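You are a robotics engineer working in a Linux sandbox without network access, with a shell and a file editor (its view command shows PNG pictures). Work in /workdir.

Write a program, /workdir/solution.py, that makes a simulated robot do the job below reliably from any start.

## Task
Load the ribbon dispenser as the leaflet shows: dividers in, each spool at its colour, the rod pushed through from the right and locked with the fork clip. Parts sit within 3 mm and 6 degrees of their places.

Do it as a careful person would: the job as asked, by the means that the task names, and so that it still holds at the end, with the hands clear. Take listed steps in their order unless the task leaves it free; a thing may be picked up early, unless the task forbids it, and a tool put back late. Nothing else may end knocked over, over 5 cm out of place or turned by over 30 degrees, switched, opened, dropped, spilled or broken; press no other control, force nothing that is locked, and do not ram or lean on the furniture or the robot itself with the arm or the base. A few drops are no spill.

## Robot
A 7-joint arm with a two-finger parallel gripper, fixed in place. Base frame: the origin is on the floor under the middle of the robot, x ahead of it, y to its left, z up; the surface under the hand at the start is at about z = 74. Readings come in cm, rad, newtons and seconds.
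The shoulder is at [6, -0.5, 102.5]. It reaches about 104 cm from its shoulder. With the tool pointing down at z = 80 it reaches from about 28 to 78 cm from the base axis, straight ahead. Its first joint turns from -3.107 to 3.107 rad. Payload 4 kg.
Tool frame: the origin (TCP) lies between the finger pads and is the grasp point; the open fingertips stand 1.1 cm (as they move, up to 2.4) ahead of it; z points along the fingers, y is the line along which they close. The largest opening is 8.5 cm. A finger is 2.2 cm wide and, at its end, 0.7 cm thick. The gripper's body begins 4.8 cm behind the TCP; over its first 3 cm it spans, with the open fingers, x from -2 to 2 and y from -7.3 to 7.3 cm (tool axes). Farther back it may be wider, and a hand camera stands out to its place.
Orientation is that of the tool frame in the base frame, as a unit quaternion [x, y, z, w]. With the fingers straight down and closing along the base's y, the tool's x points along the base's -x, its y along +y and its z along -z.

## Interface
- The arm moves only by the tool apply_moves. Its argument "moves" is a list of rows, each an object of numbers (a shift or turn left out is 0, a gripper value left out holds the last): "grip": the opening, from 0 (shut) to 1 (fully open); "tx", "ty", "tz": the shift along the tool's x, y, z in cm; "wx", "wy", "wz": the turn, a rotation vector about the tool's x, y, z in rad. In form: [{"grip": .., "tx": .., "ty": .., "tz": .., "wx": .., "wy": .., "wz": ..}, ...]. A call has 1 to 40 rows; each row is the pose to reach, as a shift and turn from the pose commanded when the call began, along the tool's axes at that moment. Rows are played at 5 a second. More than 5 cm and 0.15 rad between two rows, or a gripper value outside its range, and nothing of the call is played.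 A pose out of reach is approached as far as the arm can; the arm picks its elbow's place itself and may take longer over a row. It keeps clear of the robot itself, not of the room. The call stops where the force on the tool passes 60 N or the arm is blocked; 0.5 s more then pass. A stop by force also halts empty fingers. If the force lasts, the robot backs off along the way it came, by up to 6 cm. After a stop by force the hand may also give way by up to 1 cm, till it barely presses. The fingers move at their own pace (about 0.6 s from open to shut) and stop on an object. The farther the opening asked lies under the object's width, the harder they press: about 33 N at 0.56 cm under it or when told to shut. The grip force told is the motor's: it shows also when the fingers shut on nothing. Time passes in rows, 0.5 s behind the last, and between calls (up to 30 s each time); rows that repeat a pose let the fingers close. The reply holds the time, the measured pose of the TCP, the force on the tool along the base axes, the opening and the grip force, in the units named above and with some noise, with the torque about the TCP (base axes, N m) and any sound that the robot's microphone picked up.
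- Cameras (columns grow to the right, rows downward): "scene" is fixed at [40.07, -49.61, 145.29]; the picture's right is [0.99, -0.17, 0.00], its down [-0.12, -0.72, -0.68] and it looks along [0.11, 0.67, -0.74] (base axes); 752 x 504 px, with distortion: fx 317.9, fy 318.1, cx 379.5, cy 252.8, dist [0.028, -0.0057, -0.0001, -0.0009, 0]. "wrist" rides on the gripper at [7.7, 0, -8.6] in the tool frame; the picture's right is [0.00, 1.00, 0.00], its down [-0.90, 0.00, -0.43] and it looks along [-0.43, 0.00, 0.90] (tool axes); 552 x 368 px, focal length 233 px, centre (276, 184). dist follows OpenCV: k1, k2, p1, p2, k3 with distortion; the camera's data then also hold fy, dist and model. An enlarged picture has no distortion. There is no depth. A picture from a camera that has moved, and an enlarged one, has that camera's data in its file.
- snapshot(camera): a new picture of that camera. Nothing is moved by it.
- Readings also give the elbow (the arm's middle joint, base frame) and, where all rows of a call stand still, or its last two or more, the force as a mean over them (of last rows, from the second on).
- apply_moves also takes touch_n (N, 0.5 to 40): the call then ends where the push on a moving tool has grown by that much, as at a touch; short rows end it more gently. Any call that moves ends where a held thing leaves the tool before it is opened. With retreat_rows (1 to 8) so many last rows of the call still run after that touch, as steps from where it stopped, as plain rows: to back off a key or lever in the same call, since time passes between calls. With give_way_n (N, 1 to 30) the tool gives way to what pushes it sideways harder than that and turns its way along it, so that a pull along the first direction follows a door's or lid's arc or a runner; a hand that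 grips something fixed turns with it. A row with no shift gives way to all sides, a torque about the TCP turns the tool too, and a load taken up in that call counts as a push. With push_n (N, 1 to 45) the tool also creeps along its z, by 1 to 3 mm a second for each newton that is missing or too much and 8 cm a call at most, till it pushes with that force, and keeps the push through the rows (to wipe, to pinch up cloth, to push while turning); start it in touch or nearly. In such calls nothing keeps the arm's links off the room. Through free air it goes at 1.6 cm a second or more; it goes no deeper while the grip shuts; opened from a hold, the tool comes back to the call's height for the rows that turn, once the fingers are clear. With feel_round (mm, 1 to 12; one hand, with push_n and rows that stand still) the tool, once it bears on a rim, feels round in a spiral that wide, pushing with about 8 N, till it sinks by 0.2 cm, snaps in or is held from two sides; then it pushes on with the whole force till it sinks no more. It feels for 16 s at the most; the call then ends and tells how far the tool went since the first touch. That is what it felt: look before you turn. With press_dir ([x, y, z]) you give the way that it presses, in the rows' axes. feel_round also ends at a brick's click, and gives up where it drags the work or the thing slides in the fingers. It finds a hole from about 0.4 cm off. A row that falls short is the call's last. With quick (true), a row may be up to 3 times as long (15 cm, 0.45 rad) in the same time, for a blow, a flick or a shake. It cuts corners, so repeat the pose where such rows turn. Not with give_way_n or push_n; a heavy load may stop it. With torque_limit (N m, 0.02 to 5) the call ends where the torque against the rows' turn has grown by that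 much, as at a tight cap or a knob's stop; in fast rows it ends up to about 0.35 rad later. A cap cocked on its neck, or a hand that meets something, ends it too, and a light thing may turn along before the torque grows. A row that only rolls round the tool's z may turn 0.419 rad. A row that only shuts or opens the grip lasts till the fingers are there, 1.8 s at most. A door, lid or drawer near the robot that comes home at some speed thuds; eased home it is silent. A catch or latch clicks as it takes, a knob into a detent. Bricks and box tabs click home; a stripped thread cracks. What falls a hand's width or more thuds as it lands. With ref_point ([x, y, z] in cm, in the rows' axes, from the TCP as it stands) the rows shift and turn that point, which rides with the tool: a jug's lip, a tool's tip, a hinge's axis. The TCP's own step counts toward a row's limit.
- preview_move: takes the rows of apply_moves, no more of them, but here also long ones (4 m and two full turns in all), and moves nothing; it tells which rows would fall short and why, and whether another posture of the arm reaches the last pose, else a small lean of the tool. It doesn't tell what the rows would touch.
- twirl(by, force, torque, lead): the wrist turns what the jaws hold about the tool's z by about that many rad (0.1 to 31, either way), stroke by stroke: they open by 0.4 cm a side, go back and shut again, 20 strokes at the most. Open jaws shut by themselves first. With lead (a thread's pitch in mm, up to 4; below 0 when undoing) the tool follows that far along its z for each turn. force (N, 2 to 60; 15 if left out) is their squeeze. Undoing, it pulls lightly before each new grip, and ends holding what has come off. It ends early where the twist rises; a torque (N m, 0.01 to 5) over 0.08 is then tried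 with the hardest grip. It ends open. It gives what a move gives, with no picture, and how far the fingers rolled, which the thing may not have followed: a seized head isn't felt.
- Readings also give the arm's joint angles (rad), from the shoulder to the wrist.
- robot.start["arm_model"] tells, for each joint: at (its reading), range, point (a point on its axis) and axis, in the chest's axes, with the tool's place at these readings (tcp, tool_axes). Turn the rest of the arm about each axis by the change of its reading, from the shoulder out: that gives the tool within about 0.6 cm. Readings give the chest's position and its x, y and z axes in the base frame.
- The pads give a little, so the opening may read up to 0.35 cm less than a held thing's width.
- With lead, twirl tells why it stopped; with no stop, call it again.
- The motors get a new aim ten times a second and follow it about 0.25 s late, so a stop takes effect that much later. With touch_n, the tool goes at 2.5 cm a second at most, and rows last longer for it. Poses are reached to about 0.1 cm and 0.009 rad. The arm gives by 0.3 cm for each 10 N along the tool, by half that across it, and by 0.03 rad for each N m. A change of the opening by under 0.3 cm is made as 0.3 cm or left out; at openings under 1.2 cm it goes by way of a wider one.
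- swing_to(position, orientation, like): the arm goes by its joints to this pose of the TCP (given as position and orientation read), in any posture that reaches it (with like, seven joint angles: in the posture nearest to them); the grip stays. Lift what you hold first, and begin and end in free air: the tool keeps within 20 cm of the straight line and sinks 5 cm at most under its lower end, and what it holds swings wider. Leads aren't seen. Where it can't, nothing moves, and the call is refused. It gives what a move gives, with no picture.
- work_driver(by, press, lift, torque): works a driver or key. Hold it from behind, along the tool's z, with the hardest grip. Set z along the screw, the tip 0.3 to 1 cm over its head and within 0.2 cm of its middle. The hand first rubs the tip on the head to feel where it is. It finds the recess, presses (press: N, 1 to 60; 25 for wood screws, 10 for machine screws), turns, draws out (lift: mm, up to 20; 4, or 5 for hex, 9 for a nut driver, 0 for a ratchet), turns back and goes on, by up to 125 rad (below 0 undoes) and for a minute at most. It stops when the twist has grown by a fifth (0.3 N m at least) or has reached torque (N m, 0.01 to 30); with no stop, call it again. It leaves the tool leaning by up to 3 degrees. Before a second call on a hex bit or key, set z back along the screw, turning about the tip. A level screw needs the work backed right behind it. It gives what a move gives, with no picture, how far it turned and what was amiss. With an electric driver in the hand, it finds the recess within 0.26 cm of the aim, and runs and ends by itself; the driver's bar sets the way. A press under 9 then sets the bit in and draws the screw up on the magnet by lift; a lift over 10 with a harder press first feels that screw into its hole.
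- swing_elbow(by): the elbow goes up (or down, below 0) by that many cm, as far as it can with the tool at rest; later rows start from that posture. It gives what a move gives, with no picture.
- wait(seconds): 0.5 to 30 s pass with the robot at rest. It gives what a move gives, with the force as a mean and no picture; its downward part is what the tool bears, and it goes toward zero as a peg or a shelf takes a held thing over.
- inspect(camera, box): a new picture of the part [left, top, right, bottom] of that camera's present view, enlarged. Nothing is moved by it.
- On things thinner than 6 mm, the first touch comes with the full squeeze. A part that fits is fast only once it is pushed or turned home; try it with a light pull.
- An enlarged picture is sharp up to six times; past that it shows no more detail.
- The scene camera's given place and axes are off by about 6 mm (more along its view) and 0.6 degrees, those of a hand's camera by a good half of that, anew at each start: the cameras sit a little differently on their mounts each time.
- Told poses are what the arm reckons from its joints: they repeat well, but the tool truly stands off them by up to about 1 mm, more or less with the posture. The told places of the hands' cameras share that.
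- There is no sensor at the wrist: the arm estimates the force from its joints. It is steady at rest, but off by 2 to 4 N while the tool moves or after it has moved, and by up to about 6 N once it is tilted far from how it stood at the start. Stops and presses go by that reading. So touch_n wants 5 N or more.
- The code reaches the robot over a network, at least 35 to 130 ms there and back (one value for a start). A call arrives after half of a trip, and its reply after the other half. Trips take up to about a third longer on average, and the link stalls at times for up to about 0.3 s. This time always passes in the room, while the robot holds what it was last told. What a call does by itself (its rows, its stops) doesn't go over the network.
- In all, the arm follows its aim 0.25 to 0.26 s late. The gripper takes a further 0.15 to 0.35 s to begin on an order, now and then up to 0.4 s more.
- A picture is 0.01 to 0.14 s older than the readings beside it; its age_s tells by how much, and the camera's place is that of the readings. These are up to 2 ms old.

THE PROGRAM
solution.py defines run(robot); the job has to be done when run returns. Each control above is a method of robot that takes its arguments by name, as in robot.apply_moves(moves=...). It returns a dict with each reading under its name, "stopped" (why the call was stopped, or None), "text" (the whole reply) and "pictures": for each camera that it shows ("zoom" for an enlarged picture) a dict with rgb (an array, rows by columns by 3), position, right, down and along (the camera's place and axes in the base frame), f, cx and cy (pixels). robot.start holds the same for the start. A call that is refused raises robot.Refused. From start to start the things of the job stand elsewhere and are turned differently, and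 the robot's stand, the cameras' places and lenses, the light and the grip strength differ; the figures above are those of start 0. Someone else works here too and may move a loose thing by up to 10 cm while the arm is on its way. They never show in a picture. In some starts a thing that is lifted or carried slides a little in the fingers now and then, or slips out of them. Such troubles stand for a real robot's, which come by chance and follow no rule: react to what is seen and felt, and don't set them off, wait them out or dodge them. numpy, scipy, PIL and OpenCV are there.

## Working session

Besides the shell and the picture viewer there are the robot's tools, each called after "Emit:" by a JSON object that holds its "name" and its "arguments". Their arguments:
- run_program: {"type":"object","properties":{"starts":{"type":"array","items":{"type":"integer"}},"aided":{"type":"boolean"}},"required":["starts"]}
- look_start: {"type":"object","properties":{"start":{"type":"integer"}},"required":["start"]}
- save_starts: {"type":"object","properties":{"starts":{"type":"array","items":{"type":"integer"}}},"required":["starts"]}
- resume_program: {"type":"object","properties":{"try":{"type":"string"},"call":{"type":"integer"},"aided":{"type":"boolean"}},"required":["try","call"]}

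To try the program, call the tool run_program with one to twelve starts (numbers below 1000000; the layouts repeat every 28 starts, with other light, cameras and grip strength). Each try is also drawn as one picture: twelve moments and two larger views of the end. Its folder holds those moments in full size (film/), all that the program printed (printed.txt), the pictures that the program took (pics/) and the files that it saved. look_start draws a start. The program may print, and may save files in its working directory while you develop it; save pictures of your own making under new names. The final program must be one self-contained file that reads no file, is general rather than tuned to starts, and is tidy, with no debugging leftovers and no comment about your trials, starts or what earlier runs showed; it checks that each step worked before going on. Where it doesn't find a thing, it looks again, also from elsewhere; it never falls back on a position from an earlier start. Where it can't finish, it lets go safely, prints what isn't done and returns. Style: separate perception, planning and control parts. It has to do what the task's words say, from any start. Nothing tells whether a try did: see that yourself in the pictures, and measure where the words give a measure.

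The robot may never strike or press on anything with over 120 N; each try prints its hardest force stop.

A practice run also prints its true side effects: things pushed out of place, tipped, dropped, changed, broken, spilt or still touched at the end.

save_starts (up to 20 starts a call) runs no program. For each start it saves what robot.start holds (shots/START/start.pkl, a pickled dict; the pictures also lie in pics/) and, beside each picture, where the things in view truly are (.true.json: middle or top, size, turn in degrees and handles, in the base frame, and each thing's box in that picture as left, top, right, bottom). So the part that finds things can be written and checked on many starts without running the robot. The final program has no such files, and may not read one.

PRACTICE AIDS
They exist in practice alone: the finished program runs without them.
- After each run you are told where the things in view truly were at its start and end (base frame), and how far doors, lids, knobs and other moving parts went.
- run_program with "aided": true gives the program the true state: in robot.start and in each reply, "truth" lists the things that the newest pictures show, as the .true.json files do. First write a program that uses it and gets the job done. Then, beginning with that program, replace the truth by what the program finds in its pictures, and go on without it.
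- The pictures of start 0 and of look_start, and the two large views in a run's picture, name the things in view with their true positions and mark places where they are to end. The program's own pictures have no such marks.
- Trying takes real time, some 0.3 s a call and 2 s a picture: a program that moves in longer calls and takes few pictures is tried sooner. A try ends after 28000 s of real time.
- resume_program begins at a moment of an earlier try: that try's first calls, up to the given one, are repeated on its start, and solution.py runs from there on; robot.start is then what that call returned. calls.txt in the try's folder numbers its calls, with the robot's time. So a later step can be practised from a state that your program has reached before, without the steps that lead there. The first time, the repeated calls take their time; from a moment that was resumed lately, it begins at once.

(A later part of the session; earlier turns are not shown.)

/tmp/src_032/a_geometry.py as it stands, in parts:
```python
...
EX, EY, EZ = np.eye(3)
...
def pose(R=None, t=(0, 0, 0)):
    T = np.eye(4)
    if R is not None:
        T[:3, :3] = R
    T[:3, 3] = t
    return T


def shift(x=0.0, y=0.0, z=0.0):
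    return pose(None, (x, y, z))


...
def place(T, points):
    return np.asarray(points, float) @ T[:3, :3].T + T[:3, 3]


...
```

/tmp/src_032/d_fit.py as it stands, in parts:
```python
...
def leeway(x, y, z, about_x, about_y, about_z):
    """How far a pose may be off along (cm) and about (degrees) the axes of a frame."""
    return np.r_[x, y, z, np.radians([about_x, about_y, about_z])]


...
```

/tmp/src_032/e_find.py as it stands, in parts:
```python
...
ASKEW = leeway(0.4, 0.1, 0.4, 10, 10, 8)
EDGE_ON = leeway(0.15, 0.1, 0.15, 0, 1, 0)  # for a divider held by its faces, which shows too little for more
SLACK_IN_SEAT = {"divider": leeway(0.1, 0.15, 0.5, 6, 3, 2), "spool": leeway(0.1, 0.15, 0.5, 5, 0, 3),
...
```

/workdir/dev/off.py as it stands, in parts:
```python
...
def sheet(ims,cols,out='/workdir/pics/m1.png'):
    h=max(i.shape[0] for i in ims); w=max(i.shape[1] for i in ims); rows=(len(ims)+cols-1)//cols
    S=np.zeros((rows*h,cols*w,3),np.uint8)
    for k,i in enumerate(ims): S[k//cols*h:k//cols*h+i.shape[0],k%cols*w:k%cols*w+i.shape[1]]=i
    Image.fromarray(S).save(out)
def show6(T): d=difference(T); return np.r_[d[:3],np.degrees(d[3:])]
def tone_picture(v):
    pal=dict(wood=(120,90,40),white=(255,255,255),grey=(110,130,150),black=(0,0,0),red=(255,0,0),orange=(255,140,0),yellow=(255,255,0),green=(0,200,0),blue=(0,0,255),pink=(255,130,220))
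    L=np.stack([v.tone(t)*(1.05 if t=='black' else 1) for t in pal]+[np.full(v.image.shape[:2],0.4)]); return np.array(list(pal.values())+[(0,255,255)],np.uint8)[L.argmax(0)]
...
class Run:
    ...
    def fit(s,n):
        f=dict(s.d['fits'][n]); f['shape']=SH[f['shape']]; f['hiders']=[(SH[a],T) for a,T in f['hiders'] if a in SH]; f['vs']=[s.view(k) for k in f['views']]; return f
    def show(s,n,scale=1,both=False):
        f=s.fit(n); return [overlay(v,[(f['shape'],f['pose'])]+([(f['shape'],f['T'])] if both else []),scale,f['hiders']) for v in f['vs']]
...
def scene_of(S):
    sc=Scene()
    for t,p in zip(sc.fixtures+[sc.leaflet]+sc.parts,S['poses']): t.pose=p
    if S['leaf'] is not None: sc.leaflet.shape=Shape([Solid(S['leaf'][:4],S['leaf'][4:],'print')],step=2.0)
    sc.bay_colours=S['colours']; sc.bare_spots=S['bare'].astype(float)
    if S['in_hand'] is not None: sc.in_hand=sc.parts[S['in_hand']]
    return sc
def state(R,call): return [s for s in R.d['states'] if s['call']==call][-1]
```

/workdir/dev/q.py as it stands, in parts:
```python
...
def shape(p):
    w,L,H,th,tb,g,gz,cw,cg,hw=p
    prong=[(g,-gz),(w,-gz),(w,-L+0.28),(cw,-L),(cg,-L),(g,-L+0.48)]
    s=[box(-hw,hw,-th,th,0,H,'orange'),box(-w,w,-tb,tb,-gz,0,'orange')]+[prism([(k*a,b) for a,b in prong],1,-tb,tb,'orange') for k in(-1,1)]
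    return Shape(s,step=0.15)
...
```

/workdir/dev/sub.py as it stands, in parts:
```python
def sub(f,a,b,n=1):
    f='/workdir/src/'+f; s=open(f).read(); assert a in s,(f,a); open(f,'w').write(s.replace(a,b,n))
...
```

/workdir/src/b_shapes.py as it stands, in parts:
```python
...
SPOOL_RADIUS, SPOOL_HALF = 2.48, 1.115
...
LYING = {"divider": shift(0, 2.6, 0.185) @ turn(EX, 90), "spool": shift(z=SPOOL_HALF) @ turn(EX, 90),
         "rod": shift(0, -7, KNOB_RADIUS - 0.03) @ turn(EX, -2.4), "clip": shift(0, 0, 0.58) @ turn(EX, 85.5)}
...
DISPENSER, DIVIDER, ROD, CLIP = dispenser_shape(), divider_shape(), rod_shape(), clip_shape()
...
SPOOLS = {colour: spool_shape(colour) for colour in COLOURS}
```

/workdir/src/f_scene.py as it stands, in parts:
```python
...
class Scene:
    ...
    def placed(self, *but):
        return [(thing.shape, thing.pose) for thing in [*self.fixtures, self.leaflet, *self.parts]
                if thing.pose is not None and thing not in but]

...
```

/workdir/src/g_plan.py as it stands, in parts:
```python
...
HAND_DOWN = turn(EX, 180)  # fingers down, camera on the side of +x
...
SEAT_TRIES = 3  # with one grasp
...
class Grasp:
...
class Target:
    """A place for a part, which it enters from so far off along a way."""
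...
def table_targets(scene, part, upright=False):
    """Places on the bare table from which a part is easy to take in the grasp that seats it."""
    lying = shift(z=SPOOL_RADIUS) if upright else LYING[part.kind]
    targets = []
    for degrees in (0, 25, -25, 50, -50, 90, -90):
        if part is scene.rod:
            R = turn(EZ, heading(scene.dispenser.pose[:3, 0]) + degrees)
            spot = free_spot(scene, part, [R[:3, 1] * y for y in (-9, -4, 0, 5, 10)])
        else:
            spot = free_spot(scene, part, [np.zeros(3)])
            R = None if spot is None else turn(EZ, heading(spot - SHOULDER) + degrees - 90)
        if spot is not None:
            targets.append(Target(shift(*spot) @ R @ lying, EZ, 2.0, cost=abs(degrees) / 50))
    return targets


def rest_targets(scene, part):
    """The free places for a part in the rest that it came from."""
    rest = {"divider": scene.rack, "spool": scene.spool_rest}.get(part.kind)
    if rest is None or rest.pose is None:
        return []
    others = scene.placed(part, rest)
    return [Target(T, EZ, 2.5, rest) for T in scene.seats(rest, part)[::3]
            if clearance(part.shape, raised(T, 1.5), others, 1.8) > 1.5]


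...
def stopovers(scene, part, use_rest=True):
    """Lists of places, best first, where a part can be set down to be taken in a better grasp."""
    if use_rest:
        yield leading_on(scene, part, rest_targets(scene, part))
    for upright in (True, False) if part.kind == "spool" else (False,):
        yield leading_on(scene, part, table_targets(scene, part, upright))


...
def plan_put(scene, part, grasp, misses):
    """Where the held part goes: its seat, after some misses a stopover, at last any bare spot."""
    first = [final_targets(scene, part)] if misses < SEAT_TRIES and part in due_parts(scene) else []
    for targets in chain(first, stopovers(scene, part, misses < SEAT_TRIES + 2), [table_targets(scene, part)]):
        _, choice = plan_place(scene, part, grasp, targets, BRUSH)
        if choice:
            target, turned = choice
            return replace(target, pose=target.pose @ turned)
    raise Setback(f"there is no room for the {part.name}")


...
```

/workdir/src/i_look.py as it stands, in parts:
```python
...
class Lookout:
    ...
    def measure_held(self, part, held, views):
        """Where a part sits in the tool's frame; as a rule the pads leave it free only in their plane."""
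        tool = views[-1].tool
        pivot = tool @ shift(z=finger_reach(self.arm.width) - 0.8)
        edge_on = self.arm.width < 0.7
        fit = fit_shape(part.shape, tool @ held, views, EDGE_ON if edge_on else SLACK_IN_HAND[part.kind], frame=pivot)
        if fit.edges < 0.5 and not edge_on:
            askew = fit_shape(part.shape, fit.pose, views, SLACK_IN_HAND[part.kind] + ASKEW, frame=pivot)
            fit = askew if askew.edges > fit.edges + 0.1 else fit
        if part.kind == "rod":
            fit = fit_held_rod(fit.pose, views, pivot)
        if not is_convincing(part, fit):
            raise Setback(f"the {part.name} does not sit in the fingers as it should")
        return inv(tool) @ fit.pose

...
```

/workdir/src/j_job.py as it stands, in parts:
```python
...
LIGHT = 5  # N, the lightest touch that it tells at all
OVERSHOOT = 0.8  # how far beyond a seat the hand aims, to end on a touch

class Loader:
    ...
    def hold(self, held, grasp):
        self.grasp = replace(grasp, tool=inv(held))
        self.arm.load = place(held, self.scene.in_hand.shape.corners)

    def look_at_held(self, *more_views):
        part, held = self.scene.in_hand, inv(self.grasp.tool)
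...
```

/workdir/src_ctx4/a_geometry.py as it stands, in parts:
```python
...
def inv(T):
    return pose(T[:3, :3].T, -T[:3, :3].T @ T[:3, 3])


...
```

```bash
cd /workdir; grep -n "edge_on\|< 0.7" src/*.py; python3 - <<'E'
exec(open('dev/sub.py').read())
sub('j_job.py','''        self.arm.load = place(held, self.scene.in_hand.shape.corners)
''','''        load = place(held, self.scene.in_hand.shape.corners)
        self.arm.load = np.vstack([load, load + UNSEEN_SLIDE * EZ]) if grasp.width < EDGE_ON_WIDTH else load
''')
sub('j_job.py','''OVERSHOOT = 0.8''','''UNSEEN_SLIDE = 2.0  # how much lower than it seems a part held edge on may hang
OVERSHOOT = 0.8''')
sub('i_look.py','edge_on = self.arm.width < 0.7','edge_on = self.arm.width < EDGE_ON_WIDTH')
sub('e_find.py','''EDGE_ON = leeway(0.15''','''EDGE_ON_WIDTH = 0.7  # an opening under which the camera sees a held part only edge on
EDGE_ON = leeway(0.15''')
sub('g_plan.py','''    others = scene.placed(part, rest)
    return [Target(T, EZ, 2.5, rest)''','''    others = scene.placed(part, rest, scene.leaflet)
    return [Target(T, EZ, 3.5, rest)''')
sub('g_plan.py','''    lying = shift(z=SPOOL_RADIUS) if upright else LYING[part.kind]
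''','''    resting = shift(z=-part.shape.low[2]) if upright else LYING[part.kind]
''')
sub('g_plan.py','@ R @ lying, EZ','@ R @ resting, EZ')
sub('g_plan.py','''    for targets in chain(first, stopovers(scene, part, misses < SEAT_TRIES + 2), [table_targets(scene, part)]):
''','''    last = (table_targets(scene, part, upright) for upright in (False, True))
    for targets in chain(first, stopovers(scene, part, misses < SEAT_TRIES + 2), last):
''')
E
python3 - <<'E'
exec(open('/workdir/dev/off.py').read())
print(DIVIDER.low,SPOOLS['red'].low,CLIP.low,ROD.low)
R=Run('037_start421')
S=state(R,106); sc=scene_of(S); g=Grasp(**S['grasp']); part=sc.in_hand
for m in (0,4,5,np.inf):
    t=plan_put(sc,part,g,m); print(m,show6(t.pose),t.fixture and t.fixture.name,show6(t.pose@g.tool@inv(HAND_DOWN)))
E
python3 mk.py resume=035_start421:45
```

```text
src/i_look.py:196:        edge_on = self.arm.width < 0.7
src/i_look.py:197:        fit = fit_shape(part.shape, tool @ held, views, EDGE_ON if edge_on else SLACK_IN_HAND[part.kind], frame=pivot)
src/i_look.py:198:        if fit.edges < 0.5 and not edge_on:
[-2.92 -0.18  0.  ] [-2.47 -1.11 -2.47] [-1.48 -0.58 -4.72] [-1.17 -2.52 -1.17]
0 [ 61.91  -2.03  75.46   0.     0.   175.88] dispenser [61.85 -2.04 80.87 -0.28 -7.81 -4.11]
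4 [ 74.44   2.41  74.59   0.     0.   179.93] divider rest [74.37  2.4  80.   -0.   -7.81 -0.07]
5 [ 56.    13.    74.     0.     0.   -74.89] None [ 56.03  12.94  79.41   7.17  -5.49 104.93]
inf [ 56.    13.    74.     0.     0.   -74.89] None [ 56.03  12.94  79.41   7.17  -5.49 104.93]
```

Emit:
{"name": "resume_program", "arguments": {"try": "035_start421", "call": 45}}

```text
start 421: the program ran to its end; ended at 600 s after 333 calls; force stops 0; side effects: none; picture: runs/038_start421/film.png
truly, at the start (base frame, cm): white ribbon dispenser middle [61.6, -5.9, 76.9], turned -94.0 degrees; red ribbon spool middle [46.4, 1.4, 77.1], turned -169.0 degrees; yellow ribbon spool middle [43.2, 17.3, 77.1], turned -169.0 degrees; green ribbon spool middle [47.4, -3.9, 77.1], turned -169.0 degrees; blue ribbon spool middle [44.3, 12.0, 77.1], turned -169.0 degrees; pink ribbon spool middle [45.3, 6.7, 77.1], turned -169.0 degrees; black divider middle [73.6, 2.5, 77.3], turned -90.0 degrees; black divider middle [73.6, -2.0, 77.3], turned -90.0 degrees; black divider middle [73.6, -6.5, 77.3], turned -90.0 degrees; black divider middle [73.6, -11.0, 77.3], turned -90.0 degrees; orange fork clip middle [67.7, 13.4, 74.5], turned 175.0 degrees; spindle rod middle [44.5, -21.1, 76.5], turned -10.0 degrees; rod rest middle [44.7, -20.1, 75.4], turned -100.0 degrees; white shelf bar middle [49.8, -53.8, 74.8], turned -90.0 degrees; white shelf bar middle [57.3, -53.8, 74.8], turned -90.0 degrees; white shelf bar middle [64.8, -53.8, 74.8], turned -90.0 degrees
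truly, at the end (base frame, cm): white ribbon dispenser middle [61.6, -5.9, 76.9], turned -94.0 degrees; red ribbon spool middle [61.9, -0.4, 78.0], turned -4.0 degrees; yellow ribbon spool middle [61.8, -3.4, 78.0], turned -4.0 degrees; green ribbon spool middle [61.6, -6.2, 78.0], turned 176.0 degrees; blue ribbon spool middle [61.4, -8.9, 78.0], turned 176.0 degrees; pink ribbon spool middle [61.2, -11.8, 78.0], turned 176.0 degrees; black divider middle [61.7, -4.8, 78.2], turned -94.0 degrees; black divider middle [61.9, -1.9, 78.2], turned -94.0 degrees; black divider middle [61.5, -7.6, 78.2], turned -94.0 degrees; black divider middle [61.3, -10.4, 78.2], turned -94.0 degrees; orange fork clip middle [62.3, 1.8, 78.7], turned -94.0 degrees; spindle rod middle [61.6, -6.4, 78.0], turned -4.0 degrees; spool rest middle [45.3, 6.7, 74.6], turned -79.0 degrees; divider rest middle [73.6, -2.2, 74.9], turned -90.0 degrees; leaflet middle [88.2, -7.0, 87.3], turned -90.0 degrees; rod rest middle [44.7, -20.1, 75.4], turned -100.0 degrees
part slipped out of the fingers. | The dispenser is loaded and locked.
```

```bash
cd /workdir; grep -v "fit#\|find_fixture\|find_seated .* spool" runs/038_start421/log.txt | cut -c1-110 | sed -n 11,40p; grep -h "find_seated rod\|find_loose rod" runs/03[0-8]*/log.txt | sed 's/.* e0/e0/' | awk '{e=substr($1,2); t=substr($2,2); if (t>0.3 && t<0.8) print $0}' | sort | tr '\n' ';'; python3 -c "
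exec(open('dev/off.py').read())
R=Run('037_start421')
sheet(R.show(755)+[tone_picture(v) for v in R.fit(755)['vs']],2)
" && echo ok
```

```text
back_out @65 t117 
put @66 t118 divider
   glide @75 touch off [ 0.11 -0.02  3.49] F [1.0, -0.6, -0.6] 
   glide @76 touch off [ 0.02 -0.13  3.48] F [1.2, -0.3, 0.1] 
   glide @78 touch off [ 0.   -0.15  3.48] F [1.0, -0.1, -1.1] 
   glide @80 touch off [ 0.03 -0.12  3.5 ] F [1.2, -1.7, 0.1] 
   glide @82 touch off [-0.02 -0.15  3.49] F [-0.1, -0.4, -1.1] 
   glide @84 touch off [ 0.03 -0.15  3.51] F [-0.6, -0.8, -0.4] 
   glide @86 touch off [ 0.05 -0.18  3.5 ] F [1.0, -3.1, -0.2] 
   glide @88 touch off [ 0.01 -0.17  3.49] F [-1.1, -1.5, -1.0] 
let_go @88 t152 lean 7 left [-0.25 0.16 2.41 | 0.5 -0.5 -0.1]
pick @92 t155 divider
   plan w0.4 o1.7 c0.0 tool [73.56 6.68 80.05  lean 0 cost 0.2 cpu 0.0
put @102 t167 divider
   glide @108 touch off [-0.04 -0.04  0.86] F [1.0, -1.3, -0.3] 
let_go @108 t179 lean 0 left [-0.02 0.02 0.01 | -0.1 0.2 -0.3]
pick @112 t182 divider
   plan w0.4 o1.7 c0.2 tool [73.54 2.21 79.95  lean 8 cost 0.4 cpu 0.0
put @123 t196 divider
   glide @129 touch off [ 0.05 -0.02  0.93] F [0.4, 0.1, -0.6] 
let_go @129 t208 lean 7 left [-0.04 0.01 0.00 | -0.1 -0.2 0.1]
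pick @133 t212 divider
   plan w0.4 o1.7 c0.2 tool [73.48 -6.81 79.93 lean 8 cost 0.4 cpu 0.1
put @144 t224 divider
   glide @150 touch off [0.01 0.01 0.86] F [0.6, -0.6, -0.2] 
let_go @150 t236 lean 7 left [-0.02 0.01 0.05 | -0.1 -0.1 -0.0]
pick @154 t240 divider
   plan w0.4 o1.7 c0.2 tool [73.47 -11.33 79.9 lean 7 cost 0.4 cpu 0.0
put @165 t253 divider
   glide @171 touch off [-0.02 -0.07  0.83] F [0.4, -0.9, -0.1] 
e0.14 t0.38 s0.56;e0.14 t0.42 s0.67;e0.14 t0.44 s0.65;e0.15 t0.43 s0.11;e0.15 t0.43 s0.11;e0.15 t0.49 s0.56;e0.23 t0.45 s1.00;e0.23 t0.45 s1.00;e0.26 t0.43 s1.00;e0.33 t0.61 s0.73;e0.33 t0.61 s0.73;e0.35 t0.31 s0.73;e0.64 t0.49 s0.11;e0.64 t0.49 s0.11;e0.64 t0.69 s1.00;e0.65 t0.69 s1.00;e0.65 t0.75 s1.00;e0.66 t0.76 s1.00;e0.67 t0.75 s1.00;e0.68 t0.77 s1.00;e0.71 t0.67 s1.00;e0.71 t0.67 s1.00;ok
```

View /workdir/pics/m1.png

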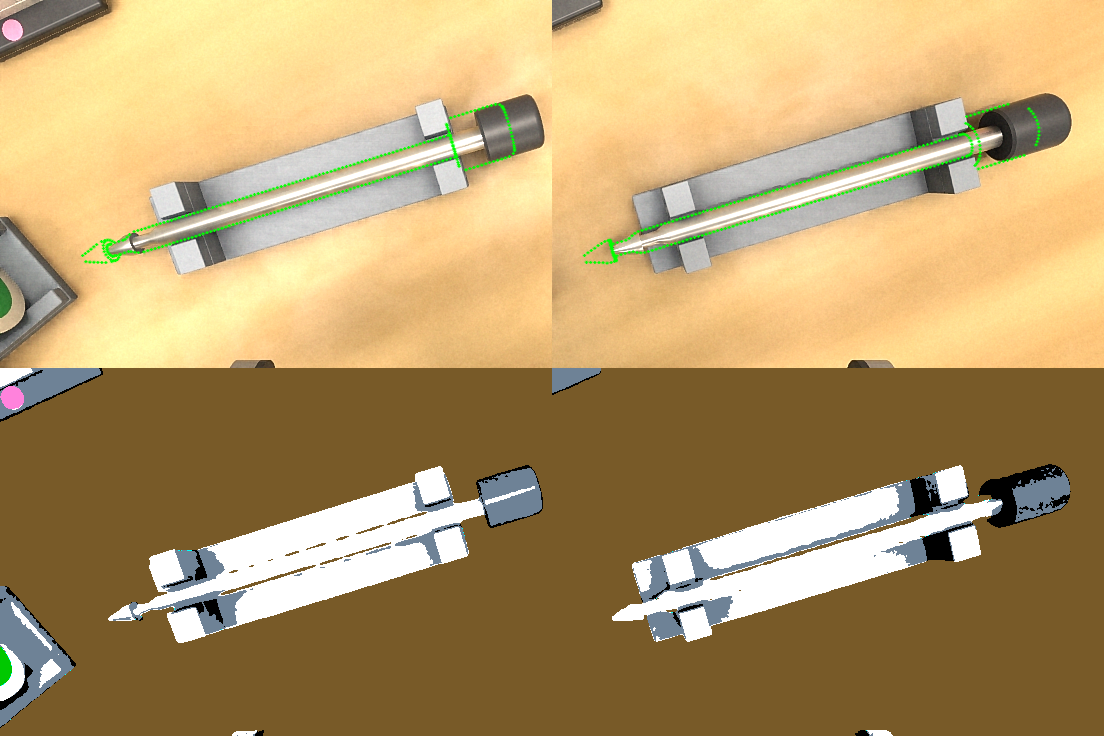

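```bash
cd /workdir; echo "measure/held rod: lowest edges, lowest tones"; grep -H "\(measure\|measure_held\|fit_held_rod\) rod" runs/02[4-9]*/log.txt runs/03*/log.txt | sed 's/\/log.txt:.*\(measure_held\|fit_held_rod\|measure\) rod.* e\([01]\)/ \1 \2/; s/ t\([01]\)/ \1/' > /tmp/rods; sort -k3 -n /tmp/rods | head -12; echo; sort -k4 -n /tmp/rods | head -14; echo; echo "finds with e>0.35 and t>0.4, lowest tones"; grep -H "find_seated rod\|find_loose rod" runs/02[4-9]*/log.txt runs/03*/log.txt | sed 's/\/log.txt: *\(find_[a-z]*\) rod #[0-9]* \[\([^|]*\)|.* e\([01]\)/ \1 \2 \3/; s/ t\([01]\)/ \1/' | awk '$6>0.3 && $7>0.4 && ($7<0.8 || $6<0.55)'; grep -n -B6 "SETBACK" runs/038_start421/log.txt | cut -c1-110
```

```text
measure/held rod: lowest edges, lowest tones
runs/032_start355 measure 0.00 0.00 s0.00
runs/032_start355 measure 0.00 0.00 s0.00
runs/032_start355 fit_held_rod 0.24 0.81 s1.00
runs/032_start355 fit_held_rod 0.25 0.81 s1.00
runs/026_start78 measure 0.30 0.97 s1.00
runs/032_start355 measure_held 0.32 0.76 s1.00
runs/032_start355 measure_held 0.36 0.65 s1.00
runs/032_start358 measure 0.43 0.94 s1.00
runs/026_start78 measure 0.49 0.91 s1.00
runs/030_start210 measure 0.50 0.98 s0.60
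runs/032_start356 measure 0.51 0.93 s1.00
runs/032_start357 fit_held_rod 0.51 0.97 s0.50

runs/032_start355 measure 0.00 0.00 s0.00
runs/032_start355 measure 0.00 0.00 s0.00
runs/032_start355 measure_held 0.36 0.65 s1.00
runs/038_start421 measure 0.75 0.72 s1.00
runs/038_start421 measure 0.70 0.75 s1.00
runs/032_start355 measure_held 0.32 0.76 s1.00
runs/037_start421 measure 0.70 0.76 s1.00
runs/038_start421 measure 0.70 0.78 s0.59
runs/024_start33 measure 0.79 0.79 s1.00
runs/024_start56 measure 0.70 0.79 s0.58
runs/024_start56 measure 0.65 0.80 s0.79
runs/038_start421 fit_held_rod 0.82 0.80 s1.00
runs/038_start421 fit_held_rod 0.82 0.80 s1.00
runs/038_start421 measure 0.67 0.80 s1.00

finds with e>0.35 and t>0.4, lowest tones
runs/029_start102 find_loose 50.38 4.93 76.91  0.50 0.44 s1.00
runs/029_start102 find_loose 50.39 5.65 76.98  0.44 0.57 s1.00
runs/030_start205 find_seated 49.79 -37.15 76.35  0.48 0.92 s0.41
runs/032_start355 find_seated 60.00 -17.04 77.23  0.64 0.49 s0.11
runs/032_start355 find_seated 60.01 -17.04 77.23  0.64 0.49 s0.11
runs/032_start355 find_loose 59.36 -6.68 75.64  0.33 0.61 s0.73
runs/032_start355 find_loose 59.36 -6.68 75.64  0.33 0.61 s0.73
runs/035_start378 find_seated 54.95 -38.82 76.52  0.53 0.89 s1.00
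runs/037_start421 find_seated 43.12 -28.68 76.29  0.65 0.69 s1.00
runs/037_start421 find_seated 43.13 -28.65 76.34  0.64 0.69 s1.00
runs/037_start421 find_seated 43.11 -28.59 76.38  0.66 0.76 s1.00
runs/037_start421 find_seated 43.11 -28.61 76.45  0.67 0.75 s1.00
runs/037_start421 find_seated 43.13 -28.62 76.44  0.68 0.77 s1.00
runs/037_start421 find_seated 43.12 -28.63 76.47  0.71 0.67 s1.00
runs/037_start421 find_seated 43.12 -28.63 76.47  0.71 0.67 s1.00
runs/037_start421 find_seated 43.09 -28.67 76.29  0.65 0.75 s1.00
200-pick @317 t502 clip
201-   fit#130 measure clip [82, 83] d [0.01 -0.11 -0.03 | -0.2 0.0 0.4] e0.62 t1.00 s1.00
202-   fit#131 measure clip [83] d [0.00 0.01 0.01 | -0.0 0.0 0.0] e0.61 t0.99 s1.00
203-   plan w2.9 o4.4 c0.0 tool [64.64 13.54 76.64 lean 40 cost 4.3 cpu 0.7
204-   fit#133 measure clip [82, 83, 84] d [-0.01 -0.00 -0.11 | 0.0 0.0 -0.3] e0.64 t1.00 s1.00
205-   fit#134 measure clip [84] d [-0.02 0.11 -0.04 | -0.0 -0.0 0.0] e0.75 t1.00 s1.00
206:SETBACK @327 the part slipped out of the fingers
```

```bash
cd /workdir && grep -n "LEAST_EDGES_AND_TONES" -A3 src/*.py | head -40 && wc -l src/*.py && cat mk.py
```

```text
src/e_find.py:19:LEAST_EDGES_AND_TONES = {"divider": (0.35, 0.6), "spool": (0.4, 0.3), "rod": (0.35, 0.7), "clip": (0.38, 0.1)}
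src/e_find.py-20-FINEST_SCALE = 36  # pixels per cm
src/e_find.py-21-
src/e_find.py-22-
--
src/e_find.py:24:    edges, tones = LEAST_EDGES_AND_TONES[part.kind]
src/e_find.py-25-    return fit.edges > strictness * edges and fit.tones > tones
src/e_find.py-26-
src/e_find.py-27-
    19 src/0_head.py
   196 src/a_geometry.py
   175 src/b_shapes.py
   140 src/c_views.py
   166 src/d_fit.py
   337 src/e_find.py
   168 src/f_scene.py
   450 src/g_plan.py
   106 src/h_arm.py
   212 src/i_look.py
   245 src/j_job.py
  2214 total
"""mk.py [final] | [extra files...] [resume=try:stateindex]"""
import sys,glob,pickle,numpy as np
s=''.join(open(f).read() for f in sorted(glob.glob('/workdir/src/*.py')))
a=sys.argv[1:]
if a!=['final']:
    s+=open('/workdir/dev/shim.py').read()
    for x in a:
        if x.startswith('resume='):
            t,c=x[7:].split(':'); S=[k for k in pickle.load(open(f'/workdir/runs/{t}/dev.pkl','rb'))['states'] if k['call']==int(c)][-1]
            def plain(v): return v.tolist() if isinstance(v,(np.ndarray,np.generic)) else [plain(u) for u in v] if isinstance(v,list) else {k:plain(u) for k,u in v.items()} if isinstance(v,dict) else v
            S['bare']=S['bare'].tobytes(); s+='\n_RESUME=%r\n'%pickle.dumps(plain(S),3).hex()
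        else: s+='\n'+open(x).read()
open('/workdir/solution.py','w').write(s)
compile(s,'solution.py','exec')
```

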